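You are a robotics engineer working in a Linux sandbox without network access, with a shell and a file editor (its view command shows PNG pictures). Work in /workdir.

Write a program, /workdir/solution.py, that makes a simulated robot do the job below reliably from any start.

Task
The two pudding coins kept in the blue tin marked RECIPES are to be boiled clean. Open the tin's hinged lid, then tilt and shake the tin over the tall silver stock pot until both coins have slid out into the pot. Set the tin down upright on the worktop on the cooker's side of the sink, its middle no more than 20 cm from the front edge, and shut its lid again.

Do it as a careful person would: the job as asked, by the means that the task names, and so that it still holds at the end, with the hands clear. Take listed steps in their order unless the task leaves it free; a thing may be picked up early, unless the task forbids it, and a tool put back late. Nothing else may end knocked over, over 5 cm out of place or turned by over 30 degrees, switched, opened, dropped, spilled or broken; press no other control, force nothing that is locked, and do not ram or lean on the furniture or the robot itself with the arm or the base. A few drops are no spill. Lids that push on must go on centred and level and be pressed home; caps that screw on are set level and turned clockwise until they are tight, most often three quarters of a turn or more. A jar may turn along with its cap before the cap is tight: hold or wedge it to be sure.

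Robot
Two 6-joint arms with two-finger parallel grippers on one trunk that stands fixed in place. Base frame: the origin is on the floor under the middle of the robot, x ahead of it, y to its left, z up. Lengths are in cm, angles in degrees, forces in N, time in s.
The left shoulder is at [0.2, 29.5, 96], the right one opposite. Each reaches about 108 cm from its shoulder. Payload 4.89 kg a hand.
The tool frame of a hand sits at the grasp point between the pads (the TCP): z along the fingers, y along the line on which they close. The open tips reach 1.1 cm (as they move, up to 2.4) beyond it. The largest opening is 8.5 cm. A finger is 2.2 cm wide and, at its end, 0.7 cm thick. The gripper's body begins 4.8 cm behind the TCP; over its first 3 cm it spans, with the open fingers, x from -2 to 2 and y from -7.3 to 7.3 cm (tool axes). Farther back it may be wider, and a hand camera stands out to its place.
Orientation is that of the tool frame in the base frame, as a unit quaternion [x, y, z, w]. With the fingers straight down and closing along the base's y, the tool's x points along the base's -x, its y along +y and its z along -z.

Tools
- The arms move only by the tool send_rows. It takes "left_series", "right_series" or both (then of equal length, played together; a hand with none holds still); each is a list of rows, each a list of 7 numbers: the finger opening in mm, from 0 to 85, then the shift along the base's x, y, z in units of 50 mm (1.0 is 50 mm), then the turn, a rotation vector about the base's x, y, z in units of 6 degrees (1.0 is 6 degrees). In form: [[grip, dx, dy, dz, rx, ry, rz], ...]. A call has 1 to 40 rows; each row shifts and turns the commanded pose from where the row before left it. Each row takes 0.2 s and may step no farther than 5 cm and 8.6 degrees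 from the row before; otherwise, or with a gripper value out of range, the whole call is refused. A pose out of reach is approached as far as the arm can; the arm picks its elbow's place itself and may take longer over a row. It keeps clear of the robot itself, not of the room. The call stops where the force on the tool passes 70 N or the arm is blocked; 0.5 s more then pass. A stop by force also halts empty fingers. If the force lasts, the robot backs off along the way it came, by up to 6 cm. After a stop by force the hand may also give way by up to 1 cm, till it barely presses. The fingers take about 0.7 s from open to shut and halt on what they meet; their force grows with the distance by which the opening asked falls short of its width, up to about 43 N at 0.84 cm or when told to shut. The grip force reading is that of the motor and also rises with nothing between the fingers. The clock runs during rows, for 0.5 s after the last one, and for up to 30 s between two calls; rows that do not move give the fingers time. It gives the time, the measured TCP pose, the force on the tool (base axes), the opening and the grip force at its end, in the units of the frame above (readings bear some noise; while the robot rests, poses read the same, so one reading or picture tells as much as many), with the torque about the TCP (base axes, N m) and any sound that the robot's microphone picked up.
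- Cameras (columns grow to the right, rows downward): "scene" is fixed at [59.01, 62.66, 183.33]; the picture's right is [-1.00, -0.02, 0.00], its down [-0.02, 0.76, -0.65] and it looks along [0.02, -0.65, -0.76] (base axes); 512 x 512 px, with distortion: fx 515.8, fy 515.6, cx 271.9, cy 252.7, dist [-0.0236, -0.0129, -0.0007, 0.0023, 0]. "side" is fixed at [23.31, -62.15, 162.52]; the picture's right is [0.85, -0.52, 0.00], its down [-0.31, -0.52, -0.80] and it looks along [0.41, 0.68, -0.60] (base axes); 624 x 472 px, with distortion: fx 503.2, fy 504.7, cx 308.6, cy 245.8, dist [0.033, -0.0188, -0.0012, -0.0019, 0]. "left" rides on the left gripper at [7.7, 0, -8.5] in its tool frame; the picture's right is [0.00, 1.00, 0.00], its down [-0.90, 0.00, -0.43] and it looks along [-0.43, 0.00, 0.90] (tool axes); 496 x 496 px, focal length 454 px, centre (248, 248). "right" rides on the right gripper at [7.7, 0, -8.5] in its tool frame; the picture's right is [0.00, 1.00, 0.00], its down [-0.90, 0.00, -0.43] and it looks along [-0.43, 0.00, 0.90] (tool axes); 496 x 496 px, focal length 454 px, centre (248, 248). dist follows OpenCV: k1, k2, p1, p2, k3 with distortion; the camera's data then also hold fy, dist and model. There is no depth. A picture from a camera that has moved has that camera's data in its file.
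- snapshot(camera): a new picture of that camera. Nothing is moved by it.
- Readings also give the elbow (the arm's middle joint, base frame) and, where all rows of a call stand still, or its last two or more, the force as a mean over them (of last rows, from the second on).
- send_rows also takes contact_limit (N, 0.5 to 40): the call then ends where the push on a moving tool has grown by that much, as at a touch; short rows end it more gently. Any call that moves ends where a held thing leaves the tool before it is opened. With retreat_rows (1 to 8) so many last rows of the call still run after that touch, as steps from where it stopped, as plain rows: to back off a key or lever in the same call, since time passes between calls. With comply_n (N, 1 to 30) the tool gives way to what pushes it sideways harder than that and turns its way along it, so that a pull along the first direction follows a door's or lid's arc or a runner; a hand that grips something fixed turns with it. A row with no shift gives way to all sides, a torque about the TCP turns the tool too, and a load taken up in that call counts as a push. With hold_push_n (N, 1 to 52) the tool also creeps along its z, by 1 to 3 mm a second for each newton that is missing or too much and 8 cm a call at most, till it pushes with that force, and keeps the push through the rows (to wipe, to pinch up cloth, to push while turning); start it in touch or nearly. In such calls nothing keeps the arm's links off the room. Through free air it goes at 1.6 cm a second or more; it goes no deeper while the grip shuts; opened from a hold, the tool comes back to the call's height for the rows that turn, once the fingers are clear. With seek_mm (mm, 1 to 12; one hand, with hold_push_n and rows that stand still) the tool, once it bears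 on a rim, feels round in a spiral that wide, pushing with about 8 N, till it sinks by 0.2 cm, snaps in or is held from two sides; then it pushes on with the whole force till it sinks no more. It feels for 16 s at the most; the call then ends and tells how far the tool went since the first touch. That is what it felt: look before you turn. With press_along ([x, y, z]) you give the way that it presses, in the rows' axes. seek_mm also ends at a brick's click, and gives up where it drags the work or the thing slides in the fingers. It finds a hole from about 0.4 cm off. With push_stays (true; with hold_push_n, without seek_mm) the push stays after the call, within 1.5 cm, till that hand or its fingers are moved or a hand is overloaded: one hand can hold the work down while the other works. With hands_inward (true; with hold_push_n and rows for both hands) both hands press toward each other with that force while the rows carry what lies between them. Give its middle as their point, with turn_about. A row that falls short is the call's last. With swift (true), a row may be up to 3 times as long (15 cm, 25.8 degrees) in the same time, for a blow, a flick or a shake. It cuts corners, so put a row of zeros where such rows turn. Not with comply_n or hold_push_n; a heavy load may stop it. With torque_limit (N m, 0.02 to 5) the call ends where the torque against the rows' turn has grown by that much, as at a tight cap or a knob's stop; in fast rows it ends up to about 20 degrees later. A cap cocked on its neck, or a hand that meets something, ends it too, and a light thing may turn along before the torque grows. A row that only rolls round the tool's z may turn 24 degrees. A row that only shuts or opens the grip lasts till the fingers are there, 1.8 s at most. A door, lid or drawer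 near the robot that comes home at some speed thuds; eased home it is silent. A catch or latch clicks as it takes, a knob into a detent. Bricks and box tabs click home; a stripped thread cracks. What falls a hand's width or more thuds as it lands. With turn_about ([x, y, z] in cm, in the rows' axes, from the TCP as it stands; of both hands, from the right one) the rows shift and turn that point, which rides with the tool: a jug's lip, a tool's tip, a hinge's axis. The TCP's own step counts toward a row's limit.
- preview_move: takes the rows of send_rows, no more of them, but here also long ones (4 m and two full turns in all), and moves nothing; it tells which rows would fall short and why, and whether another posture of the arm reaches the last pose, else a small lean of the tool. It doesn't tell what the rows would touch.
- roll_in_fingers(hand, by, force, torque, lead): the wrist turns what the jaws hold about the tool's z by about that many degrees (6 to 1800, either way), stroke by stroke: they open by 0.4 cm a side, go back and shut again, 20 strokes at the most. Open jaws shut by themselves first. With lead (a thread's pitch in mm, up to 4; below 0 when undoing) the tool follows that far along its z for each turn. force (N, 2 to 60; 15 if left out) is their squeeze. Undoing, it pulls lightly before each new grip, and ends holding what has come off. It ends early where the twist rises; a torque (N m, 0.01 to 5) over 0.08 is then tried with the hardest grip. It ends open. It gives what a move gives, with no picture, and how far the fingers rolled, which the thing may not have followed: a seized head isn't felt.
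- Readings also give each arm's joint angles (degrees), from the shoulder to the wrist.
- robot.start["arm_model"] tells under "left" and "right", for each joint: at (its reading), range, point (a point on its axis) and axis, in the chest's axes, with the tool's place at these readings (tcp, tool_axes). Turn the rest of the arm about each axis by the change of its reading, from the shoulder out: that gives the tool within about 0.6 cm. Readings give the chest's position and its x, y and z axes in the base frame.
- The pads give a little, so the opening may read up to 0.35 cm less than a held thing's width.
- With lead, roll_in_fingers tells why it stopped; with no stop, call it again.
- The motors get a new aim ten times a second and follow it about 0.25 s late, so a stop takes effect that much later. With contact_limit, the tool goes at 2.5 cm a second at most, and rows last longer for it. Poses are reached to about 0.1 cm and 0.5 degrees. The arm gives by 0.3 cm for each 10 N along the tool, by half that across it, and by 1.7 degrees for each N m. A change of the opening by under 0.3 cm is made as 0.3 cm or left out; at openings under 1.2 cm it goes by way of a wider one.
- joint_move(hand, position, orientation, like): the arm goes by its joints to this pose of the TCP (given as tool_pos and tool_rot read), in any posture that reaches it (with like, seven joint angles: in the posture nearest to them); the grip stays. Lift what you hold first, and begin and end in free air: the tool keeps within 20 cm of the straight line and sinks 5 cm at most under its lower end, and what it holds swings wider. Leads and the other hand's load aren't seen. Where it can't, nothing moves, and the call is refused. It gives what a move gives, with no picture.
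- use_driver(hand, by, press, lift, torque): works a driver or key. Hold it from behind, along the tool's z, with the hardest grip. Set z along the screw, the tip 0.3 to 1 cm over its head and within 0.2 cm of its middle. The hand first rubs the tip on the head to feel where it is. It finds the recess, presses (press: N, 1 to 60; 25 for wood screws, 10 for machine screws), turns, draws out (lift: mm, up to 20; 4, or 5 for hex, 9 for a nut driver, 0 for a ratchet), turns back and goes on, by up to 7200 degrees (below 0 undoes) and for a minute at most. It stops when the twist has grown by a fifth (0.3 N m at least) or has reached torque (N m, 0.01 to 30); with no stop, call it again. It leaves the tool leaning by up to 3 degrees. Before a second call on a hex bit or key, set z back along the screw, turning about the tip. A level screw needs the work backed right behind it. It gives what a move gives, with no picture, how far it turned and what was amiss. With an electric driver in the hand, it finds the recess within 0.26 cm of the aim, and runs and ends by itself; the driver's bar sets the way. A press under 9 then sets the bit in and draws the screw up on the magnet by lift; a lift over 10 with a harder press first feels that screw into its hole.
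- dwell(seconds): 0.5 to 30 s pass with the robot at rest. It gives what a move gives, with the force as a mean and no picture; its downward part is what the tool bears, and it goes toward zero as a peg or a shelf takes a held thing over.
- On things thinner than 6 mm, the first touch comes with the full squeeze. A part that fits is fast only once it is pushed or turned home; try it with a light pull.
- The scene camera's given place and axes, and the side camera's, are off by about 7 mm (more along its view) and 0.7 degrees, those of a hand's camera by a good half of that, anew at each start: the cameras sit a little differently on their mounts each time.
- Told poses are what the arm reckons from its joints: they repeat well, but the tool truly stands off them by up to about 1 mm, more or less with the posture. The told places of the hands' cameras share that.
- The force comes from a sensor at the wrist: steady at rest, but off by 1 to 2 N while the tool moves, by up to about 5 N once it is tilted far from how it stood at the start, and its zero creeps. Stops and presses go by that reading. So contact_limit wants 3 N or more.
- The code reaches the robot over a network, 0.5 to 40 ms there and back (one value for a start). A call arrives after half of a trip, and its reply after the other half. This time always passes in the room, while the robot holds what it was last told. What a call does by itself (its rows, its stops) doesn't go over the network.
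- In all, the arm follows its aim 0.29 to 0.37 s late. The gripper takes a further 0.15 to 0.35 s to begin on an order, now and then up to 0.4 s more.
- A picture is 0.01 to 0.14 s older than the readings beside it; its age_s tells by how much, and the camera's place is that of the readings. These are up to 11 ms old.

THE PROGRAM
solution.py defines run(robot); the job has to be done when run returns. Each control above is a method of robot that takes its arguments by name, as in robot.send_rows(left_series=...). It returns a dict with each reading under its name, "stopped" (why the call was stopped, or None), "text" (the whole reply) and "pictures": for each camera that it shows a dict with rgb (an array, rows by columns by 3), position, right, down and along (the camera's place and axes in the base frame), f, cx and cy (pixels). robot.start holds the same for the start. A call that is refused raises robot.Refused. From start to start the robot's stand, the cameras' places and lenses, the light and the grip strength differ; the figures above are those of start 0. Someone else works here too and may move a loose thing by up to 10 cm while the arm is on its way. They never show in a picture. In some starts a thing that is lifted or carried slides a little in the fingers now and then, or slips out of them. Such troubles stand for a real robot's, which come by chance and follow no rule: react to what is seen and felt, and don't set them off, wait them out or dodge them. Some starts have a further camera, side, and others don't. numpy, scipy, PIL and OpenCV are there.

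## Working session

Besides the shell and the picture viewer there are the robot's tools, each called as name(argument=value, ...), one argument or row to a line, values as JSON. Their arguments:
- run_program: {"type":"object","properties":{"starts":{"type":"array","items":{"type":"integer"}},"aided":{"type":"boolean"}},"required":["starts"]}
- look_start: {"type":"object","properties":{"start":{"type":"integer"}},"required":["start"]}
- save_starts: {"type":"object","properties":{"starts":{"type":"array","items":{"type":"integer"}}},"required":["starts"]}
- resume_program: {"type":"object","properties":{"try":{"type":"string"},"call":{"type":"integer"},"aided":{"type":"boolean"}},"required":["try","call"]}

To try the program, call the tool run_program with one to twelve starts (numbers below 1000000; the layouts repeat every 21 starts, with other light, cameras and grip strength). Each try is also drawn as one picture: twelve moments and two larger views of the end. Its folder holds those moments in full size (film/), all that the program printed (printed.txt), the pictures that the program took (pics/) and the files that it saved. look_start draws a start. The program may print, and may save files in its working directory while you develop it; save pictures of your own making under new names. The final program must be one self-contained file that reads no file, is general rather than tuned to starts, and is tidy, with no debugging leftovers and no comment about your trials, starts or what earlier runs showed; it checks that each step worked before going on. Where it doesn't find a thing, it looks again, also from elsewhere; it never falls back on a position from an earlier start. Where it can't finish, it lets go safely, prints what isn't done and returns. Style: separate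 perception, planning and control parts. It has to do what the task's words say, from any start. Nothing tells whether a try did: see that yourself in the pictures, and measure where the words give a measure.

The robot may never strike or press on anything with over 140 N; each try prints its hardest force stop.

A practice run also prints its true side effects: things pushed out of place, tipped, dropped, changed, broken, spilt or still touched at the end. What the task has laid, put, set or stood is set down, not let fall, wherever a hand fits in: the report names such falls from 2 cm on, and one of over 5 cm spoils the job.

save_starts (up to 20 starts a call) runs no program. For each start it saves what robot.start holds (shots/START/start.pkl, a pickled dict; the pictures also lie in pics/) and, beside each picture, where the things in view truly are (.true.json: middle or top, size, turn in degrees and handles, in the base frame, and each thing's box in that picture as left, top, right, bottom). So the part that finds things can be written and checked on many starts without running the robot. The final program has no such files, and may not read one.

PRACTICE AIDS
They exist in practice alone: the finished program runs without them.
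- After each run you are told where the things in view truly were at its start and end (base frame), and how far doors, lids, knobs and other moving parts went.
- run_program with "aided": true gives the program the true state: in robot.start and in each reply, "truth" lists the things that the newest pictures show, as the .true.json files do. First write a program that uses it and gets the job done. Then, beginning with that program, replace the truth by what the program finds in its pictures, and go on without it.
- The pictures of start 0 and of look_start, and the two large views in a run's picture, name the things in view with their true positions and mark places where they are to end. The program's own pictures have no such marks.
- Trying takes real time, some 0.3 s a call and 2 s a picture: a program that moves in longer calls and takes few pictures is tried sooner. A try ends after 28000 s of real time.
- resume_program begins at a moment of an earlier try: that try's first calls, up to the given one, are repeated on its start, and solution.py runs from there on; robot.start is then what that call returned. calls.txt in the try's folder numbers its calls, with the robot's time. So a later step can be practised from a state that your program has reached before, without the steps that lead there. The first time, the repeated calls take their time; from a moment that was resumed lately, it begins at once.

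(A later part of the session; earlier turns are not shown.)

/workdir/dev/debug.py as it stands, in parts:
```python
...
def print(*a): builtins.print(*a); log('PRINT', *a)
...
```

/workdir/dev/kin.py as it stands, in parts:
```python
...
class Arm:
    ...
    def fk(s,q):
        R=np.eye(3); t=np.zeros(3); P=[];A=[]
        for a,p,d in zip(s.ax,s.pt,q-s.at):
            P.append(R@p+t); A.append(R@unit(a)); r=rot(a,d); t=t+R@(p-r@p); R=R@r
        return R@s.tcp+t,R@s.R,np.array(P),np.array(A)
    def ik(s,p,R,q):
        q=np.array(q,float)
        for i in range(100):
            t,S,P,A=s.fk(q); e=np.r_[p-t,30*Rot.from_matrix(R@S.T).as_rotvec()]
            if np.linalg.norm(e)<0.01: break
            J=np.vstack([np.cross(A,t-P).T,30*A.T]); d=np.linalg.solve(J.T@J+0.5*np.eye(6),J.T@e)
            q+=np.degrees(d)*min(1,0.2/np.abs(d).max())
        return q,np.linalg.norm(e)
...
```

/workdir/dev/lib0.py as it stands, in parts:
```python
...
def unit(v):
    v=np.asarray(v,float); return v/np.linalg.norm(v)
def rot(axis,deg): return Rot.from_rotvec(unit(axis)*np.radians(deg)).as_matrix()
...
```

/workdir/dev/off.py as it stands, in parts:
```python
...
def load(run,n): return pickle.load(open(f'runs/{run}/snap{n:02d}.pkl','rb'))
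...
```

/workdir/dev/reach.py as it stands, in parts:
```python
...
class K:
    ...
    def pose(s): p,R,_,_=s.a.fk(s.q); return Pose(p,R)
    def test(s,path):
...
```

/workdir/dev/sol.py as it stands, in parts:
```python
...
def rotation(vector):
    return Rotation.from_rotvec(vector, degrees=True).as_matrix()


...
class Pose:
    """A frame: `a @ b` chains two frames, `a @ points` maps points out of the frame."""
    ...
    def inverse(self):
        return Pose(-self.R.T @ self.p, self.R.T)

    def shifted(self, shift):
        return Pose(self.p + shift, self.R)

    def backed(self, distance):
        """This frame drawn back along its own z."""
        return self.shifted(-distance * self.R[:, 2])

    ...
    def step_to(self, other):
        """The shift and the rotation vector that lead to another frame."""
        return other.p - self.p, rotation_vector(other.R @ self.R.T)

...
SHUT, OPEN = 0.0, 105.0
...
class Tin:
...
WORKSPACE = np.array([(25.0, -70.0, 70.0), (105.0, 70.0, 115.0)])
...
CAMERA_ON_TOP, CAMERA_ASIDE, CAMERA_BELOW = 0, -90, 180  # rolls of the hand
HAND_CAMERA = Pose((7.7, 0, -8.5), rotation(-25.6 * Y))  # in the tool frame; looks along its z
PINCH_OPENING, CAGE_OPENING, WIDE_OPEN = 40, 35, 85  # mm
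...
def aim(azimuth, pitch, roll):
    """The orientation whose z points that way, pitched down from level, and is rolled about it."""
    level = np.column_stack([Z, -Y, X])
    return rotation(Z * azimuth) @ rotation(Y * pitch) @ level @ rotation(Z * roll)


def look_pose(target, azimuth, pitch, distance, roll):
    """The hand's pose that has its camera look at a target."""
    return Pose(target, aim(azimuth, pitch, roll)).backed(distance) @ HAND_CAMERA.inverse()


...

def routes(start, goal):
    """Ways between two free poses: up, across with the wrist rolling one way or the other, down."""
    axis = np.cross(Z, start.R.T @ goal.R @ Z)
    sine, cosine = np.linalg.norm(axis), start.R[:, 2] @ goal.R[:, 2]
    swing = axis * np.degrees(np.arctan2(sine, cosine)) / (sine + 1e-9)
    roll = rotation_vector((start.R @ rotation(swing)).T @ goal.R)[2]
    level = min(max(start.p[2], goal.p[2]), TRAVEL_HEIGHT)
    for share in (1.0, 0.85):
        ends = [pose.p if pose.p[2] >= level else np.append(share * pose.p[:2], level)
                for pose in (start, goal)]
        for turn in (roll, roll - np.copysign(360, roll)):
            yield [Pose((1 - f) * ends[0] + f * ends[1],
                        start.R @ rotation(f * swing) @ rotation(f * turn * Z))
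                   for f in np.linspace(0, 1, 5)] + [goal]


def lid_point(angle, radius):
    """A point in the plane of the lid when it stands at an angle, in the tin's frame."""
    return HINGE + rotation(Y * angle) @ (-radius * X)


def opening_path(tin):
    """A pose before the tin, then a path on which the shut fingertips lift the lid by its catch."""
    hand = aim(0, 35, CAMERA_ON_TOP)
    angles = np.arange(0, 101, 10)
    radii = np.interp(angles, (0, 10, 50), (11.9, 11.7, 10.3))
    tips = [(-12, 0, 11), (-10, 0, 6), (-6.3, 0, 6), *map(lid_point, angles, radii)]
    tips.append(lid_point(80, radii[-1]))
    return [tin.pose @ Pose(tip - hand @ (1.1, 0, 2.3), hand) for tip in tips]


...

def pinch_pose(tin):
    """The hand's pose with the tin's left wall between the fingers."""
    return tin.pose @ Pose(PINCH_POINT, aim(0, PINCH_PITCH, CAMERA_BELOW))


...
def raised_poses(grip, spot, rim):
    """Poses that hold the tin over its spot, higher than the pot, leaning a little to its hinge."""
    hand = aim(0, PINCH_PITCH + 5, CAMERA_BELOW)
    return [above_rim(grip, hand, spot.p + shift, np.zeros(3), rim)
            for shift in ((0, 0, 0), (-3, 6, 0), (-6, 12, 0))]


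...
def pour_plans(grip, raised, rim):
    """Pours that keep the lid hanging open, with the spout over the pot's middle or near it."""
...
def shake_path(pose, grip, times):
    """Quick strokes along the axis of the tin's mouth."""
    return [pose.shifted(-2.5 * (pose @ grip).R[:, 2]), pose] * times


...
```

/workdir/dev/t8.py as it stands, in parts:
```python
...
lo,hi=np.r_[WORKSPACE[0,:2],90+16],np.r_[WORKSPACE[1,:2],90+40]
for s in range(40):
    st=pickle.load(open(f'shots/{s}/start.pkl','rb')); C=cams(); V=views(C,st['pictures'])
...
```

```bash
cd /workdir; cat dev/reach.py; echo ------; cat dev/debug.py; echo ------; cat dev/kin.py; echo -----; cat dev/off.py
```

```text
exec(open('dev/off.py').read())
sys.path.insert(0,'dev'); import kin
st=pickle.load(open('shots/0/start.pkl','rb'))
class K:
    def __init__(s,h): s.a=kin.Arm(st,h); s.q=s.a.at.copy(); s.h=h
    def pose(s): p,R,_,_=s.a.fk(s.q); return Pose(p,R)
    def test(s,path):
        q=s.q.copy(); here=s.pose(); Q=[]; E=0
        for g in path:
            d,t=here.step_to(g); n=max(1,int(max(np.linalg.norm(d)/4,np.linalg.norm(t)/10)))
            for f in np.arange(1,n+1)/n:
                q,e=s.a.ik(here.p+f*d,rotation(f*t)@here.R,q); Q.append(q); E=max(E,e)
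            here=g
        Q=np.array(Q); m=np.minimum(Q-s.a.rng[:,0],s.a.rng[:,1]-Q).min(0)
        return E<0.1 and m.min()>0,Q,m
    def go(s,tag,paths):
        for i,p in enumerate(paths):
            ok,Q,m=s.test(p)
            if ok:
                s.q=Q[-1]; flag='  <<<<' if i>1 or m.min()<8 or np.abs(np.sin(np.radians(Q[:,4]))).min()<0.3 else ''
                if V or flag: print('  %-9s'%tag,s.h[0],'cand',i,'tcp',s.pose().p.round(),'margin',m.round(),'q5',Q[:,4].min().round(),Q[:,4].max().round(),flag)
                return p
        print('  ',tag,'FAIL  <<<<<<<<<<<<<<')
    def travel(s,tag,g): return s.go(tag,routes(s.pose(),g))
def case(cx,ty=-15,yw=0,pd=(0,0),tx=0):
    print('case',cx,tx,ty,yw,pd); L,R=K('left'),K('right')
    tin=Tin(Pose((cx+tx,ty,90),rotation(Z*yw)),SHUT); rim=np.array([cx+25+pd[0],17.8+pd[1],116.3])
    R.travel('watch',watch_pose(tin,tin.middle))
    for az,p,r in ((-10,55,CAMERA_BELOW),(-20,70,CAMERA_ASIDE)): L.travel('survey',look_pose(tin.middle,az,p,38,r))
    L.travel('over',overhead_pose(tin)); L.travel('pot',pot_poses(rim+[2,0,4])[0]); L.travel('over',overhead_pose(tin))
    L.travel('prehook',opening_path(tin)[0]); L.go('hook',[opening_path(tin)]); L.travel('over',overhead_pose(tin))
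    P=pinch_pose(tin); L.travel('prepinch',P.backed(12)); L.go('pinch',[[P,P.shifted(4*Z)]]); grip=P.inverse()@tin.pose
    plans=[p for r in raised_poses(grip,tin.pose,rim) for p in pour_plans(grip,r,rim)]
    path=L.go('pour',[p.way+p.tilts+shake_path(p.tilts[-1],grip,1) for p in plans])
    if path:
        R.travel('watchpot',watch_pose(tin,(rim+(path[0]@grip).p)/2+5*Z)); L.go('back',[path[::-1]+[P.shifted(5*Z),P,P.backed(12)]])
    R.travel('watch',watch_pose(tin,tin.middle)); L.travel('over',overhead_pose(tin))
    for p in pot_poses(rim): L.travel('count',p)
    L.travel('over',overhead_pose(tin)); sp=shutting_path(tin,np.linspace(96,-6,10)); L.travel('precage',sp[0].backed(6)); L.go('cage',[sp+[sp[-1].backed(5)]]); L.travel('over',overhead_pose(tin))
    if SC:
        for p in scan_poses(): L.travel('scan',p)
        L.travel('over',overhead_pose(tin))
if __name__=='__main__':
    V=SC=False
    for cx in (61,56,51): case(cx)
    for cx in (61,51):
        for ty,yw,tx in ((-25,0,0),(-25,25,0),(-25,-25,0),(-5,25,0),(-5,-25,0),(-23,0,6),(-15,0,-6)): case(cx,ty,yw,tx=tx)
        for pd in ((0,10),(0,-10),(-10,0),(5,5),(5,-8)): case(cx,pd=pd)
------


# ---------------------------------------------------------------- development wrapper
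import builtins, pickle, traceback, time as _time
_LOG = open('log.txt', 'w')
np.set_printoptions(precision=2, suppress=True, linewidth=200)
def log(*a): builtins.print(*a, file=_LOG, flush=True)
def print(*a): builtins.print(*a); log('PRINT', *a)
class Spy:
    def __init__(s, r): s.r, s.start, s.Refused, s.truth, s.n = r, r.start, r.Refused, {}, 0
    def note(s, rep):
        t = rep.get('truth')
        for a in (t['things'] if isinstance(t, dict) else t or []): s.truth[a['name']] = a
    def send_rows(s, **k):
        l = s.r.send_rows(**k); s.n += 1; h = 'left' if 'left_series' in k else 'right'
        log('  #%d t' % s.n, l['clock'], h[0], len(k[h + '_series']), l[h + '_tool_pos'], 'F', l[h + '_wrist_force'], 'op', l[h + '_opening'], 'q', [round(q) for q in l[h + '_joint angles']], l['stopped'] or '',
            *[x for x in l['text'].split('\n') if not x.startswith(('left', 'right', 'chest', 'clock', 'stopped'))])
        return l
    def preview_move(s, **k):
        l = s.r.preview_move(**k); s.n += 1
        if 'every row is in reach' not in l['text']: log('  preview:', l['text'][:200])
        return l
    def snapshot(s, **k):
        l = s.r.snapshot(**k); s.n += 1; s.note(l); return l
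def _wrap(name):
    f = getattr(Job, name)
    def g(self, *a, **k):
        log('>', name); r = f(self, *a, **k); T = self.arms.robot.truth.get('recipes tin')
        if name in ('inspect_tin', 'confirm_tin', 'calibrate'):
            log('   tin', self.tin.middle, 'yaw %.1f' % rotation_vector(self.tin.pose.R)[2], self.tin.lid, 'coins', self.coins_left, *(['err', self.tin.middle - T['centre'], 'yaw', T['yaw'] + 90] if T else []))
        if name == 'measure_grip':
            m = Tin(self.arms.pose() @ self.grip, OPEN).middle
            log('   seen' if r else '   NOT SEEN', m, 'slide', self.grip.inverse().p - PINCH_POINT, self.grip.inverse().gap_to(pinch_pose(Tin(Pose(), OPEN))), *(['err', m - T['centre']] if T else []))
        if name in ('locate_pot', 'track_pot', 'count_pot'): log('   rim', self.rim, self.coins_in_pot)
        if name == 'locate_edge': log('   edge', self.edge.distance(self.tin.middle), self.edge.inward)
        return r
    setattr(Job, name, g)
for _n in 'scan calibrate locate_edge locate_pot inspect_tin confirm_tin measure_grip count_pot open_lid shut_lid pick_up pour track_pot tip_out set_down let_go'.split(): _wrap(_n)
_fit = fit_tin
def fit_tin(v, g, f):
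    r = _fit(v, g, f); log('     support', np.array(r.support)); return r
_run = run
def run(robot):
    try: _run(Spy(robot))
    except Exception: print(traceback.format_exc())
------
import numpy as np, pickle
from scipy.spatial.transform import Rotation as Rot
from lib0 import *
class Arm:
    def __init__(s,start,h):
        m=start['arm_model'][h]; k=[0,1,3,4,5,6]; c=np.array(start['chest position'])
        s.at=np.array(m['at'])[k]; s.ax=np.array(m['axis'])[k]; s.pt=np.array(m['point'])[k]+c
        s.rng=np.array(m['range'])[k]; s.tcp=np.array(m['tcp'])+c; s.R=np.array(m['tool_axes']).T
        s.R=Rot.from_matrix(s.R).as_matrix()
    def fk(s,q):
        R=np.eye(3); t=np.zeros(3); P=[];A=[]
        for a,p,d in zip(s.ax,s.pt,q-s.at):
            P.append(R@p+t); A.append(R@unit(a)); r=rot(a,d); t=t+R@(p-r@p); R=R@r
        return R@s.tcp+t,R@s.R,np.array(P),np.array(A)
    def ik(s,p,R,q):
        q=np.array(q,float)
        for i in range(100):
            t,S,P,A=s.fk(q); e=np.r_[p-t,30*Rot.from_matrix(R@S.T).as_rotvec()]
            if np.linalg.norm(e)<0.01: break
            J=np.vstack([np.cross(A,t-P).T,30*A.T]); d=np.linalg.solve(J.T@J+0.5*np.eye(6),J.T@e)
            q+=np.degrees(d)*min(1,0.2/np.abs(d).max())
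        return q,np.linalg.norm(e)
    def path(s,wps,q=None,show=True):
        q=s.at.copy() if q is None else q
        p,R,_,_=s.fk(q)
        for w in wps:
            t,S=w[:2]
            rv=Rot.from_matrix(S@R.T).as_rotvec(); qs=[]
            for f in np.linspace(0,1,12)[1:]:
                q,e=s.ik(p+f*(t-p),Rot.from_rotvec(f*rv).as_matrix()@R,q); qs.append(q)
            p,R=np.array(t,float),S; P=s.fk(q)[2]; qs=np.array(qs)
            bad=((qs<s.rng[:,0])|(qs>s.rng[:,1])).any(0)
            if show: print(w[2:] ,'q',q.round(0),'e%.1f'%e,'elbow',P[2].round(0),'w1',P[3].round(0),'w2',P[4].round(0),'q5',qs[:,4].min().round(),qs[:,4].max().round(),'LIM' if bad.any() else '')
        return q
def aim(az,pitch,top=True):
    a,p=np.radians([az,pitch]); z=np.array([np.cos(a)*np.cos(p),np.sin(a)*np.cos(p),-np.sin(p)])
    up=np.array([np.cos(a)*np.sin(p),np.sin(a)*np.sin(p),np.cos(p)])
    return frame(z,up if top else -up)
-----
import pickle,time,sys,glob,json
exec(open('dev/sol.py').read())
np.set_printoptions(precision=2,suppress=True,linewidth=200)
def load(run,n): return pickle.load(open(f'runs/{run}/snap{n:02d}.pkl','rb'))
def cams(): return {n:Mount(Pose(),0.4 if n in('left','right') else 0.7) for n in ('left','right','scene','side')}
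def views(C,d,names=None): return [View(n,C[n],d[n]) for n in (names or C) if n in d]
def adopt(C,off):
    for n in off: C[n].offset=off[n]; C[n].slack*=0.25 if n=='left' else 0.5
def yaw(p): return round(np.degrees(np.arctan2(p.R[1,0],p.R[0,0])),1)
def truth(d,name):
    t=d['truth']; t=t['things'] if isinstance(t,dict) else t
    return next((a for a in t if a['name']==name),None)
def tool(d): l=d['last']; return Pose(l['left_tool_pos'],Rotation.from_quat(l['left_tool_rot']).as_matrix())
def draw(view,tin):
    im=cv2.cvtColor(np.uint8(view.rgb.clip(0,255)),cv2.COLOR_RGB2BGR)
    p,n=tin_outline(view,tin,None)
    for u in view.project(tin.pose@p): cv2.circle(im,tuple(np.int32(u*16)),12,(0,0,255),-1,shift=4)
    return im
def tile(ims,cols,sz,out):
    L=[]
    for im in ims:
        k=sz/max(im.shape[:2]); im=cv2.resize(im,None,fx=k,fy=k,interpolation=cv2.INTER_AREA if k<1 else cv2.INTER_CUBIC)
        o=np.zeros((sz,sz,3),np.uint8); o[:im.shape[0],:im.shape[1]]=im[:sz,:sz]; L.append(o)
    while len(L)%cols: L.append(L[0]*0)
    cv2.imwrite(out,np.vstack([np.hstack(L[i:i+cols]) for i in range(0,len(L),cols)]))
```

View /workdir/start0/pics/000_side.png

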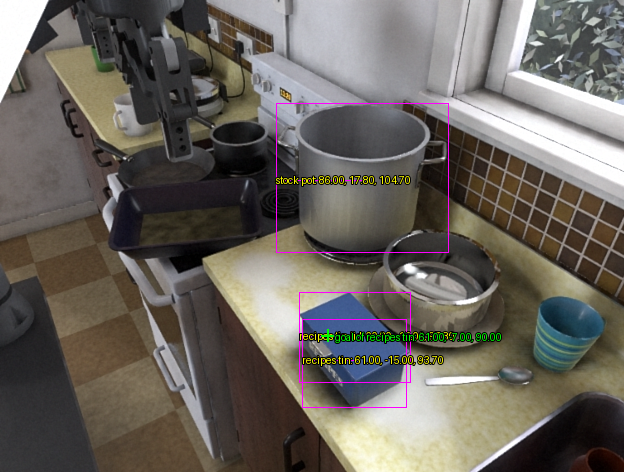

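```bash
cd /workdir; cat > dev/r2.py <<'EOF'
exec(open('dev/reach.py').read().split("def case")[0])
V=False
L=K('left')
print(L.a.rng, L.a.at)
def ok(pose,q0):
    q,e=L.a.ik(pose.p,pose.R,q0); m=np.minimum(q-L.a.rng[:,0],L.a.rng[:,1]-q)
    return e<0.1 and m.min()>5,q
for rim in ([86,17.8,116.3],[91,22,116.3],[86,8,116.3],[76,17.8,116.3]):
    rim=np.array(rim); print(rim)
    for roll in (0,-35,-90,180):
      for pitch,dist in ((85,25),(80,28),(75,30),(72,33),(68,28),(72,38),(62,26)):
        s=''
        for az in (-60,-30,-10,10,35,60,90):
            P=look_pose(rim,az,pitch,dist,roll)
            L.q=L.a.at.copy()
            r=[L.test(w) for w in list(routes(L.pose(),P))[:2]]
            g=[x for x in r if x[0]]
            s+=' %4s'%('%d'%g[0][2].min() if g else '-')
        print('roll',roll,'pitch',pitch,'d',dist,'tip over rim %.0f'%(P.p[2]-rim[2]),s)
EOF
time python dev/r2.py
```

```text
[[-170.  170.]
 [ -95.  112.]
 [   2.  164.]
 [ -66.  273.]
 [-170.  170.]
 [-175.  175.]] [24.64  3.11 41.09 44.29 89.98 24.73]
[ 86.   17.8 116.3]
roll 0 pitch 85 d 25 tip over rim 14    17   19    -   14    -    -    -
roll 0 pitch 80 d 28 tip over rim 16    23   19    -   14    8    -    -
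roll 0 pitch 75 d 30 tip over rim 18    31   19    -   14   20    -    -
roll 0 pitch 72 d 33 tip over rim 20    31   19    -   14   19    -    -
roll 0 pitch 68 d 28 tip over rim 15    39   18    -   13   39    -    -
roll 0 pitch 72 d 38 tip over rim 25    11   20    -   14    -    -    -
roll 0 pitch 62 d 26 tip over rim 12    39   16    -   11   35    -    -
roll -35 pitch 85 d 25 tip over rim 14    14    8   27    -    -    -    -
roll -35 pitch 80 d 28 tip over rim 16    14    8   30    -    -    -    -
roll -35 pitch 75 d 30 tip over rim 18    14    8   30   24    -    -    -
roll -35 pitch 72 d 33 tip over rim 20    15    8   30   27    -    -    -
roll -35 pitch 68 d 28 tip over rim 15    13    9   30   39    -    -    -
roll -35 pitch 72 d 38 tip over rim 25    16    8   30    6    -    -    -
roll -35 pitch 62 d 26 tip over rim 12    11   10   30   39   16    -    -
roll -90 pitch 85 d 25 tip over rim 14    13    -    -    -    -    -    -
roll -90 pitch 80 d 28 tip over rim 17    19    -    -    -    -    -    -
roll -90 pitch 75 d 30 tip over rim 18    29    -    -    -    -    -    -
roll -90 pitch 72 d 33 tip over rim 21    29    2    -    -    -    -    -
roll -90 pitch 68 d 28 tip over rim 16    35   37    7    -    -    -    -
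roll -90 pitch 72 d 38 tip over rim 26     8    -    -    -    -    -    -
roll -90 pitch 62 d 26 tip over rim 13    36   39   37    -    -    -    -
roll 180 pitch 85 d 25 tip over rim 14     -    -    -    -    -    -    -
roll 180 pitch 80 d 28 tip over rim 17     -    -    -    -    -    -    -
roll 180 pitch 75 d 30 tip over rim 19     -    -    -    -    -    -    -
roll 180 pitch 72 d 33 tip over rim 22     -    -    -    -    -    -    -
roll 180 pitch 68 d 28 tip over rim 17     -    -    -    -    -    -    -
roll 180 pitch 72 d 38 tip over rim 27     -    -    -    -    -    -    -
roll 180 pitch 62 d 26 tip over rim 15     -    -    -    -    -    -    -
[ 91.   22.  116.3]
roll 0 pitch 85 d 25 tip over rim 14     -   22    0   10    -    -    -
roll 0 pitch 80 d 28 tip over rim 16     -   22    0   10    -    -    -
roll 0 pitch 75 d 30 tip over rim 18     -   22    0   10    -    -    -
roll 0 pitch 72 d 33 tip over rim 20     -   22    0   10    -    -    -
roll 0 pitch 68 d 28 tip over rim 15    35   21    0    9   35    -    -
roll 0 pitch 72 d 38 tip over rim 25     -   23    1   10    -    -    -
roll 0 pitch 62 d 26 tip over rim 12    39   19    0    8   35    -    -
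roll -35 pitch 85 d 25 tip over rim 14    17    5    7    -    -    -    -
roll -35 pitch 80 d 28 tip over rim 16    17    5   24    -    -    -    -
roll -35 pitch 75 d 30 tip over rim 18    17    5   26    9    -    -    -
roll -35 pitch 72 d 33 tip over rim 20    18    5   26   17    -    -    -
roll -35 pitch 68 d 28 tip over rim 15    16    6   26   39    -    -    -
roll -35 pitch 72 d 38 tip over rim 25    19    4   26    -    -    -    -
roll -35 pitch 62 d 26 tip over rim 12    14    7   26   39    -    -    -
roll -90 pitch 85 d 25 tip over rim 14     -    -    -    -    -    -    -
roll -90 pitch 80 d 28 tip over rim 17     -    -    -    -    -    -    -
roll -90 pitch 75 d 30 tip over rim 18     8    -    -    -    -    -    -
roll -90 pitch 72 d 33 tip over rim 21     9    -    -    -    -    -    -
roll -90 pitch 68 d 28 tip over rim 16    32   27    -    -    -    -    -
roll -90 pitch 72 d 38 tip over rim 26     -    -    -    -    -    -    -
roll -90 pitch 62 d 26 tip over rim 13    33   39   28    -    -    -    -
roll 180 pitch 85 d 25 tip over rim 14     -    -    -    -    -    -    -
roll 180 pitch 80 d 28 tip over rim 17     -    -    -    -    -    -    -
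roll 180 pitch 75 d 30 tip over rim 19     -    -    -    -    -    -    -
roll 180 pitch 72 d 33 tip over rim 22     -    -    -    -    -    -    -
roll 180 pitch 68 d 28 tip over rim 17     -    -    -    -    -    -    -
roll 180 pitch 72 d 38 tip over rim 27     -    -    -    -    -    -    -
roll 180 pitch 62 d 26 tip over rim 15     -    -    -    -    -    -    -
[ 86.    8.  116.3]
roll 0 pitch 85 d 25 tip over rim 14     -   12    -   15    -    -    -
roll 0 pitch 80 d 28 tip over rim 16    16   12    -   21    -    -    -
roll 0 pitch 75 d 30 tip over rim 18    29   11    -   20    -    -    -
roll 0 pitch 72 d 33 tip over rim 20    30   11    -   21    -    -    -
roll 0 pitch 68 d 28 tip over rim 15    39   11    -   19   14    -    -
roll 0 pitch 72 d 38 tip over rim 25    12   12    -   21    -    -    -
roll 0 pitch 62 d 26 tip over rim 12    39    9    -   17   32    -    -
roll -35 pitch 85 d 25 tip over rim 14     6   15    -    -    -    -    -
roll -35 pitch 80 d 28 tip over rim 16     6   15   12    -    -    -    -
roll -35 pitch 75 d 30 tip over rim 18     6   15   30    -    -    -    -
roll -35 pitch 72 d 33 tip over rim 20     6   15   34    -    -    -    -
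roll -35 pitch 68 d 28 tip over rim 15     5   16   37   28    -    -    -
roll -35 pitch 72 d 38 tip over rim 25     7   15   22    -    -    -    -
roll -35 pitch 62 d 26 tip over rim 12     2   17   36   38    -    -    -
roll -90 pitch 85 d 25 tip over rim 14     -    -    -    -    -    -    -
roll -90 pitch 80 d 28 tip over rim 17     -    -    -    -    -    -    -
roll -90 pitch 75 d 30 tip over rim 18     3    -    -    -    -    -    -
roll -90 pitch 72 d 33 tip over rim 21    10    -    -    -    -    -    -
roll -90 pitch 68 d 28 tip over rim 16    38   17    -    -    -    -    -
roll -90 pitch 72 d 38 tip over rim 26     -    -    -    -    -    -    -
roll -90 pitch 62 d 26 tip over rim 13    39   39    9    -    -    -    -
roll 180 pitch 85 d 25 tip over rim 14     -    -    -    -    -    -    -
roll 180 pitch 80 d 28 tip over rim 17     -    -    -    -    -    -    -
roll 180 pitch 75 d 30 tip over rim 19     -    -    -    -    -    -    -
roll 180 pitch 72 d 33 tip over rim 22     -    -    -    -    -    -    -
roll 180 pitch 68 d 28 tip over rim 17     -    -    -    -    -    -    -
roll 180 pitch 72 d 38 tip over rim 27     -    -    -    -    -    -    -
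roll 180 pitch 62 d 26 tip over rim 15     -    -    -    -    -    -    -
[ 76.   17.8 116.3]
roll 0 pitch 85 d 25 tip over rim 14    39   19    -   15   39    -    -
roll 0 pitch 80 d 28 tip over rim 16    39   19    -   16   39    -    -
roll 0 pitch 75 d 30 tip over rim 18    39   19    -   16   39    -    -
roll 0 pitch 72 d 33 tip over rim 20    39   20    -   16   38    -    -
roll 0 pitch 68 d 28 tip over rim 15    39   19    -   15   39   13    -
roll 0 pitch 72 d 38 tip over rim 25    39   21    -   17   32    -    -
roll 0 pitch 62 d 26 tip over rim 12    39   17    -   14   33   26    -
roll -35 pitch 85 d 25 tip over rim 14    13   10   32   39    -    -    -
roll -35 pitch 80 d 28 tip over rim 16    14    9   32   39    -    -    -
roll -35 pitch 75 d 30 tip over rim 18    15    9   32   39    -    -    -
roll -35 pitch 72 d 33 tip over rim 20    16    9   33   39    -    -    -
roll -35 pitch 68 d 28 tip over rim 15    14   10   32   39   32    -    -
roll -35 pitch 72 d 38 tip over rim 25    18    9   33   37    -    -    -
roll -35 pitch 62 d 26 tip over rim 12    13   11   32   39   29    -    -
roll -90 pitch 85 d 25 tip over rim 14    37   23    -    -    -    -    -
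roll -90 pitch 80 d 28 tip over rim 17    36   30    -    -    -    -    -
roll -90 pitch 75 d 30 tip over rim 18    36   39   14    -    -    -    -
roll -90 pitch 72 d 33 tip over rim 21    35   39   18    -    -    -    -
roll -90 pitch 68 d 28 tip over rim 16    36   39   39    6    -    -    -
roll -90 pitch 72 d 38 tip over rim 26    33   31    -    -    -    -    -
roll -90 pitch 62 d 26 tip over rim 13    36   39   39   36    -    -    -
roll 180 pitch 85 d 25 tip over rim 14     -    -    -    -    -    -    -
roll 180 pitch 80 d 28 tip over rim 17     -    -    -    -    -    -    -
roll 180 pitch 75 d 30 tip over rim 19     -    -    -    -    -    -    -
roll 180 pitch 72 d 33 tip over rim 22     -    -    -    -    -    -    -
roll 180 pitch 68 d 28 tip over rim 17     -    -    -    -    -    -    -
roll 180 pitch 72 d 38 tip over rim 27     -    -    -    -    -    -    -
roll 180 pitch 62 d 26 tip over rim 15     -    -    -    -    -    -    -
real	3m47.988s
user	3m48.091s
sys	0m0.044s
```

```bash
cd /workdir; nproc; python - <<'EOF'
import re
s=open('dev/kin.py').read()
s=s.replace('''            P.append(R@p+t); A.append(R@unit(a)); r=rot(a,d); t=t+R@(p-r@p); R=R@r''','''            P.append(R@p+t); A.append(R@a); r=cv2.Rodrigues(a*(d*0.017453292519943295))[0]; t=t+R@(p-r@p); R=R@r''')
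s=s.replace("import numpy as np, pickle","import numpy as np, pickle, cv2")
s=s.replace("s.rng=np.array","s.ax=s.ax/np.linalg.norm(s.ax,axis=1)[:,None]; s.rng=np.array")
s=s.replace("30*Rot.from_matrix(R@S.T).as_rotvec()]","30*cv2.Rodrigues(R@S.T)[0][:,0]]").replace("range(100)","range(40)").replace("<0.01: break","<0.03: break")
open('dev/kin.py','w').write(s)

s=open('dev/sol.py').read()
old=s[s.index("def look_pose("):s.index("def routes(")]
new='''def look_poses(target, azimuth, pitch, distance, roll):
    """The hand's poses that have its camera look at a target: as asked, then from near there."""
    return [Pose(target, aim(azimuth + swing, pitch - lower, roll)).backed(distance)
            @ HAND_CAMERA.inverse() for lower in (0, 6, 12) for swing in (0, 20, -20, -40)]


def overhead_poses(tin, back=0.0):
    """The hand's poses for looking down on the tin, clear of its open lid."""
    return look_poses(tin.middle + (0.5 - back, 0, 1.5), 0, 82, 35, CAMERA_ON_TOP)


def pot_poses(rim, side):
    """The hand's poses for seeing the pot's rim and all of its floor, from one of three sides."""
    azimuth, roll = ((-10, -35), (30, 0), (-60, -35))[side]
    return look_poses(rim, azimuth, 74, 32, roll)


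def watch_poses(tin, target):
    """The right hand's poses for watching a target from high up beside the tin."""
    x, y, z = sight = target - (tin.middle + (-18, -34, 52))
    azimuth, pitch = np.degrees([np.arctan2(y, x), np.arctan2(-z, np.hypot(x, y))])
    return look_poses(target, azimuth, pitch, np.linalg.norm(sight), CAMERA_BELOW)[::4]


def scan_poses(strip):
    """High poses from which the left camera sees one of three strips of the workspace."""
    x, _, z = WORKSPACE.mean(axis=0)
    y, azimuth = ((30, 10), (0, -10), (-30, -35))[strip]
    return look_poses((x, y, z), azimuth, 58, 60, CAMERA_ASIDE)


'''
s=s.replace(old,new)
old=s[s.index("def opening_path("):s.index("def pinch_pose(")]
new='''def opening_path(tin, skew):
    """A pose before the tin, then a path on which the shut fingertips lift the lid by its catch."""
    hand = aim(skew, 35, CAMERA_ON_TOP)
    angles = np.arange(0, 101, 10)
    radii = np.interp(angles, (0, 10, 50), (11.9, 11.7, 10.3))
    tips = [(-12, 0, 11), (-10, 0, 6), (-6.3, 0, 6), *map(lid_point, angles, radii)]
    tips.append(lid_point(80, radii[-1]))
    return [tin.pose @ Pose(tip - hand @ (1.1, 0, 2.3), hand) for tip in tips]


def shutting_path(tin, skew):
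    """A pose over the open lid, then a path that lowers it, its edge between the parted fingers.

    The last two poses ease the lid home and leave it.
    """
    path = []
    for angle in (*np.linspace(96, 3, 13), 0, -6):
        hand = aim(skew, np.interp(angle, (0, 96), (28, 70)), CAMERA_ASIDE)
        tip = lid_point(angle, np.interp(angle, (0, 20, 96), (12.1, 11.6, 10.6)))
        path.append(tin.pose @ Pose(tip - hand @ (0, -CAGE_OPENING / 20, 2.1), hand))
    return [path[0].backed(6)] + path


'''
s=s.replace(old,new)
open('dev/sol.py','w').write(s)
EOF
cat > dev/reach.py <<'EOF'
import os
os.environ['OMP_NUM_THREADS']=os.environ['OPENBLAS_NUM_THREADS']='1'
exec(open('dev/off.py').read())
sys.path.insert(0,'dev'); import kin, io, contextlib
st=pickle.load(open('shots/0/start.pkl','rb'))
V=SC=False
class K:
    def __init__(s,h): s.a=kin.Arm(st,h); s.q=s.a.at.copy(); s.h=h
    def pose(s): p,R,_,_=s.a.fk(s.q); return Pose(p,R)
    def test(s,path):
        q=s.q.copy(); here=s.pose(); Q=[]; E=0
        for g in path:
            d,t=here.step_to(g); n=max(1,int(max(np.linalg.norm(d)/4,np.linalg.norm(t)/10)))
            for f in np.arange(1,n+1)/n:
                q,e=s.a.ik(here.p+f*d,rotation(f*t)@here.R,q); Q.append(q); E=max(E,e)
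                if E>0.1 or np.minimum(q-s.a.rng[:,0],s.a.rng[:,1]-q).min()<0: return False,None,None
            here=g
        Q=np.array(Q); m=np.minimum(Q-s.a.rng[:,0],s.a.rng[:,1]-Q).min(0)
        return True,Q,m
    def go(s,tag,paths,per=1):
        for i,p in enumerate(paths):
            ok,Q,m=s.test(p)
            if ok:
                s.q=Q[-1]; flag='  <' if i//per>0 or m.min()<8 or np.abs(np.sin(np.radians(Q[:,4]))).min()<0.3 else ''
                if V or flag: print('  %-9s'%tag,s.h[0],'cand',divmod(i,per),'tcp',s.pose().p.round(),'margin',m.round(),'q5',Q[:,4].min().round(),Q[:,4].max().round(),flag)
                return p
        print('  ',tag,'FAIL  <<<<<<<<<<<<<<')
    def travel(s,tag,gs): return s.go(tag,(r for g in gs for r in routes(s.pose(),g)),4)
    def work(s,tag,paths): return s.go(tag,(r+p for p in paths for r in routes(s.pose(),p[0])),4)
SK=(0,15,-15,-30)
def case(cx,ty=-15,yw=0,pd=(0,0),tx=0):
    print('case',cx,'dx',tx,'y',ty,'yaw',yw,'pot',pd); L,R=K('left'),K('right')
    tin=Tin(Pose((cx+tx,ty,90),rotation(Z*yw)),SHUT); rim=np.array([cx+25+pd[0],17.8+pd[1],116.3])
    R.travel('watch',watch_poses(tin,tin.middle))
    for az,p,r in ((-10,55,CAMERA_BELOW),(-20,70,CAMERA_ASIDE)): L.travel('survey',look_poses(tin.middle,az,p,38,r))
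    L.travel('over',overhead_poses(tin)); L.travel('pot',pot_poses(rim+[2,0,4],0)); L.travel('over',overhead_poses(tin))
    L.work('hook',[opening_path(tin,k) for k in SK]); L.travel('over',overhead_poses(tin))
    P=pinch_pose(tin); L.work('pinch',[[P.backed(12),P,P.shifted(4*Z)]]); grip=P.inverse()@tin.pose
    plans=[p for r in raised_poses(grip,tin.pose,rim) for p in pour_plans(grip,r,rim)]
    path=L.go('pour',[p.way+p.tilts+shake_path(p.tilts[-1],grip,1) for p in plans])
    if path:
        R.travel('watchpot',watch_poses(tin,(rim+(path[0]@grip).p)/2+5*Z)); L.go('back',[path[::-1]+[P.shifted(5*Z),P,P.backed(12)]])
    R.travel('watch',watch_poses(tin,tin.middle)); L.travel('over',overhead_poses(tin))
    for k in range(3): L.travel('count%d'%k,pot_poses(rim,k))
    L.travel('over',overhead_poses(tin)); L.work('cage',[(lambda sp:sp+[sp[-1].backed(5)])(shutting_path(tin,k)) for k in SK]); L.travel('over',overhead_poses(tin))
    if SC:
        for k in range(3): L.travel('scan',scan_poses(k))
        L.travel('over',overhead_poses(tin))
def job(a):
    b=io.StringIO()
    with contextlib.redirect_stdout(b): case(*a)
    return b.getvalue()
if __name__=='__main__':
    A=[(cx,) for cx in (61,56,51)]
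    for cx in (61,51):
        A+=[(cx,ty,yw,(0,0),tx) for ty,yw,tx in ((-25,0,0),(-25,25,0),(-25,-25,0),(-5,25,0),(-5,-25,0),(-23,0,6),(-15,0,-6))]
        A+=[(cx,-15,0,pd) for pd in ((0,10),(0,-10),(-10,0),(5,5),(5,-8))]
    import multiprocessing as mp
    with mp.Pool(os.cpu_count()) as p:
        for t in p.imap(job,A): print(t,end='')
EOF
time python dev/reach.py
```

```text
2
case 61 dx 0 y -15 yaw 0 pot (0, 0)
case 56 dx 0 y -15 yaw 0 pot (0, 0)
case 51 dx 0 y -15 yaw 0 pot (0, 0)
case 61 dx 0 y -25 yaw 0 pot (0, 0)
  survey    l cand (2, 0) tcp [ 52. -22. 119.] margin [117.  73.  31. 145.  51.  99.] q5 96.0 119.0   <
   cage FAIL  <<<<<<<<<<<<<<
case 61 dx 0 y -25 yaw 25 pot (0, 0)
  survey    l cand (2, 0) tcp [ 52. -22. 119.] margin [117.  73.  31. 145.  51.  99.] q5 96.0 119.0   <
   cage FAIL  <<<<<<<<<<<<<<
case 61 dx 0 y -25 yaw -25 pot (0, 0)
  survey    l cand (2, 0) tcp [ 52. -22. 119.] margin [117.  73.  31. 145.  51.  99.] q5 96.0 119.0   <
  hook      l cand (0, 0) tcp [ 62. -26. 108.] margin [118.  68.  41.  85.  54.   7.] q5 106.0 116.0   <
  over      l cand (0, 0) tcp [ 55. -25. 119.] margin [118.  73.  41. 114.  54.   8.] q5 107.0 116.0   <
   cage FAIL  <<<<<<<<<<<<<<
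case 61 dx 0 y -5 yaw 25 pot (0, 0)
case 61 dx 0 y -5 yaw -25 pot (0, 0)
  hook      l cand (1, 0) tcp [ 62.  -6. 108.] margin [128.  85.  38.  75.  54.  11.] q5 111.0 116.0   <
case 61 dx 6 y -23 yaw 0 pot (0, 0)
  survey    l cand (2, 0) tcp [ 58. -20. 119.] margin [121.  69.  24. 142.  52.  94.] q5 95.0 118.0   <
  pour      l cand (4, 0) tcp [ 80.  17. 143.] margin [133.  73.  33.  53.  66.  43.] q5 68.0 104.0   <
   cage FAIL  <<<<<<<<<<<<<<
case 61 dx -6 y -15 yaw 0 pot (0, 0)
case 61 dx 0 y -15 yaw 0 pot (0, 10)
case 61 dx 0 y -15 yaw 0 pot (0, -10)
  pot       l cand (2, 0) tcp [ 80.  10. 140.] margin [123.  79.  24. 164.  56.  15.] q5 95.0 114.0   <
  count1    l cand (2, 0) tcp [ 77.   6. 136.] margin [147.  79.  29. 164.  58.  21.] q5 111.0 112.0   <
  count2    l cand (0, 1) tcp [ 80.  14. 136.] margin [147.  81.  32. 166.  59.   7.] q5 70.0 111.0   <
  over      l cand (0, 1) tcp [ 55. -15. 119.] margin [123.  86.  41. 158.  56.   7.] q5 70.0 114.0   <
case 61 dx 0 y -15 yaw 0 pot (-10, 0)
case 61 dx 0 y -15 yaw 0 pot (5, 5)
case 61 dx 0 y -15 yaw 0 pot (5, -8)
  pot       l cand (4, 0) tcp [ 82.  10. 139.] margin [123.  73.  18. 165.  56.  34.] q5 111.0 114.0   <
  pour      l cand (1, 0) tcp [ 82.   9. 143.] margin [135.  64.  21.  59.  66.  48.] q5 83.0 104.0   <
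  count1    l cand (2, 0) tcp [ 82.   8. 136.] margin [150.  69.  12. 158.  60.  19.] q5 110.0 110.0   <
case 51 dx 0 y -25 yaw 0 pot (0, 0)
case 51 dx 0 y -25 yaw 25 pot (0, 0)
case 51 dx 0 y -25 yaw -25 pot (0, 0)
case 51 dx 0 y -5 yaw 25 pot (0, 0)
case 51 dx 0 y -5 yaw -25 pot (0, 0)
  hook      l cand (0, 0) tcp [ 52.  -6. 108.] margin [123.  81.  25.  66.  56.   2.] q5 100.0 114.0   <
  over      l cand (0, 0) tcp [ 45.  -5. 119.] margin [123.  99.  54. 100.  56.   3.] q5 101.0 114.0   <
case 51 dx 6 y -23 yaw 0 pot (0, 0)
case 51 dx -6 y -15 yaw 0 pot (0, 0)
case 51 dx 0 y -15 yaw 0 pot (0, 10)
case 51 dx 0 y -15 yaw 0 pot (0, -10)
  count2    l cand (0, 1) tcp [ 70.  14. 136.] margin [137.  82.  32. 152.  44.   6.] q5 70.0 126.0   <
  over      l cand (0, 1) tcp [ 45. -15. 119.] margin [116.  94.  58. 159.  54.   6.] q5 70.0 116.0   <
case 51 dx 0 y -15 yaw 0 pot (-10, 0)
case 51 dx 0 y -15 yaw 0 pot (5, 5)
case 51 dx 0 y -15 yaw 0 pot (5, -8)
real	0m2.526s
user	0m4.459s
sys	0m0.066s
```

```bash
cd /workdir; cat > dev/r3.py <<'EOF'
exec(open('dev/reach.py').read().split("if __name__")[0])
def sp(tin,skew,roll,top):
    path=[]
    for angle in (*np.linspace(96, 3, 13), 0, -6):
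        hand = aim(skew, np.interp(angle, (0, 96), (28, top)), roll)
        tip = lid_point(angle, np.interp(angle, (0, 20, 96), (12.1, 11.6, 10.6)))
        path.append(tin.pose @ Pose(tip - hand @ (0, np.sign(roll)*CAGE_OPENING / 20, 2.1), hand))
    return [path[0].backed(6)] + path
for cx,ty,yw in ((61,-15,0),(61,-25,0),(61,-25,25),(61,-25,-25),(67,-23,0),(61,-5,25),(61,-5,-25)):
    tin=Tin(Pose((cx,ty,90),rotation(Z*yw)),SHUT); print(cx,ty,yw)
    for roll in (-90,90):
      for top in (70,60,50):
        s=''
        for skew in (15,0,-15,-30):
            L=K('left'); L.travel('o',overhead_poses(tin)); p=sp(tin,skew,roll,top)
            r=[L.test(w+p) for w in routes(L.pose(),p[0])]; g=[x for x in r if x[0]]
            s+=' %16s'%('%d@%d q5 %d-%d'%(g[0][2].min(),g[0][2].argmin()+1,g[0][1][:,4].min(),g[0][1][:,4].max()) if g else '-')
        print('  roll',roll,'top',top,s)
EOF
python dev/r3.py
```

```text
61 -15 0
  roll -90 top 70   12@3 q5 105-146  27@3 q5 101-134   34@3 q5 96-119   36@6 q5 91-113
  roll -90 top 60   23@5 q5 113-146  35@5 q5 108-134  36@6 q5 100-119   36@6 q5 92-113
  roll -90 top 50   23@5 q5 113-146  35@5 q5 113-134  36@6 q5 104-119   36@6 q5 92-113
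  roll 90 top 70   12@3 q5 105-146  27@3 q5 101-134   34@3 q5 96-119   36@6 q5 91-113
  roll 90 top 60   23@5 q5 113-146  35@5 q5 108-134  36@6 q5 100-119   36@6 q5 92-113
  roll 90 top 50   23@5 q5 113-146  35@5 q5 113-134  36@6 q5 104-119   36@6 q5 92-113
61 -25 0
  roll -90 top 70                 -                -                -                -
  roll -90 top 60                 -  15@3 q5 110-138  25@3 q5 103-124   33@3 q5 95-115
  roll -90 top 50   10@3 q5 115-148  31@3 q5 115-138  40@3 q5 107-124   40@3 q5 96-115
  roll 90 top 70                 -                -                -                -
  roll 90 top 60                 -  15@3 q5 110-138  25@3 q5 103-124   34@3 q5 95-115
  roll 90 top 50   10@3 q5 115-148  31@3 q5 115-138  40@3 q5 107-124   40@3 q5 96-115
61 -25 25
  roll -90 top 70                 -                -                -                -
  roll -90 top 60                 -                -   5@3 q5 113-146  29@3 q5 107-134
  roll -90 top 50                 -                -  23@5 q5 115-146  35@5 q5 113-134
  roll 90 top 70                 -                -                -                -
  roll 90 top 60                 -                -   5@3 q5 113-146  29@3 q5 107-134
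  roll 90 top 50                 -                -  23@5 q5 115-146  35@5 q5 113-134
61 -25 -25
  roll -90 top 70                 -                -                -                -
  roll -90 top 60   15@3 q5 106-127   22@3 q5 98-115   29@3 q5 90-115   29@3 q5 75-115
  roll -90 top 50   33@3 q5 112-127  40@3 q5 101-115   40@3 q5 90-115   40@3 q5 75-115
  roll 90 top 70                 -                -                -                -
  roll 90 top 60   15@3 q5 106-127   22@3 q5 98-115   29@3 q5 90-115   29@3 q5 75-115
  roll 90 top 50   33@3 q5 112-127  40@3 q5 101-115   40@3 q5 90-115   40@3 q5 75-115
67 -23 0
  roll -90 top 70                 -                -                -                -
  roll -90 top 60                 -                -   8@3 q5 101-119   22@3 q5 93-114
  roll -90 top 50                 -  22@3 q5 114-134  36@3 q5 105-119   36@3 q5 94-114
  roll 90 top 70                 -                -                -                -
  roll 90 top 60                 -                -   8@3 q5 101-120   22@3 q5 93-114
  roll 90 top 50                 -  22@3 q5 114-134  36@3 q5 105-120   36@3 q5 94-114
61 -5 25
  roll -90 top 70   18@5 q5 108-151  20@5 q5 106-149  29@6 q5 102-140   29@6 q5 97-125
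  roll -90 top 60   18@5 q5 110-151  20@5 q5 110-149  29@6 q5 109-140  29@6 q5 101-125
  roll -90 top 50   18@5 q5 110-151  20@5 q5 110-149  29@6 q5 110-140  29@6 q5 106-125
  roll 90 top 70                 -  20@6 q5 106-149  29@6 q5 102-140   29@6 q5 97-125
  roll 90 top 60                 -  20@6 q5 110-149  29@6 q5 109-140  29@6 q5 101-125
  roll 90 top 50                 -  20@5 q5 110-149  29@6 q5 110-140  29@6 q5 106-125
61 -5 -25
  roll -90 top 70    29@6 q5 97-116   29@6 q5 91-110   29@6 q5 76-110   29@6 q5 57-110
  roll -90 top 60   29@6 q5 101-116   29@6 q5 92-110   29@6 q5 76-110   29@6 q5 57-110
  roll -90 top 50   29@6 q5 105-116   29@6 q5 93-110   29@6 q5 76-110   29@6 q5 57-110
  roll 90 top 70    29@6 q5 97-116   29@6 q5 91-110   29@6 q5 76-110   29@6 q5 57-110
  roll 90 top 60   29@6 q5 101-116   29@6 q5 92-110   29@6 q5 76-110   29@6 q5 57-110
  roll 90 top 50   29@6 q5 105-116   29@6 q5 93-110   29@6 q5 76-110   29@6 q5 57-110
```

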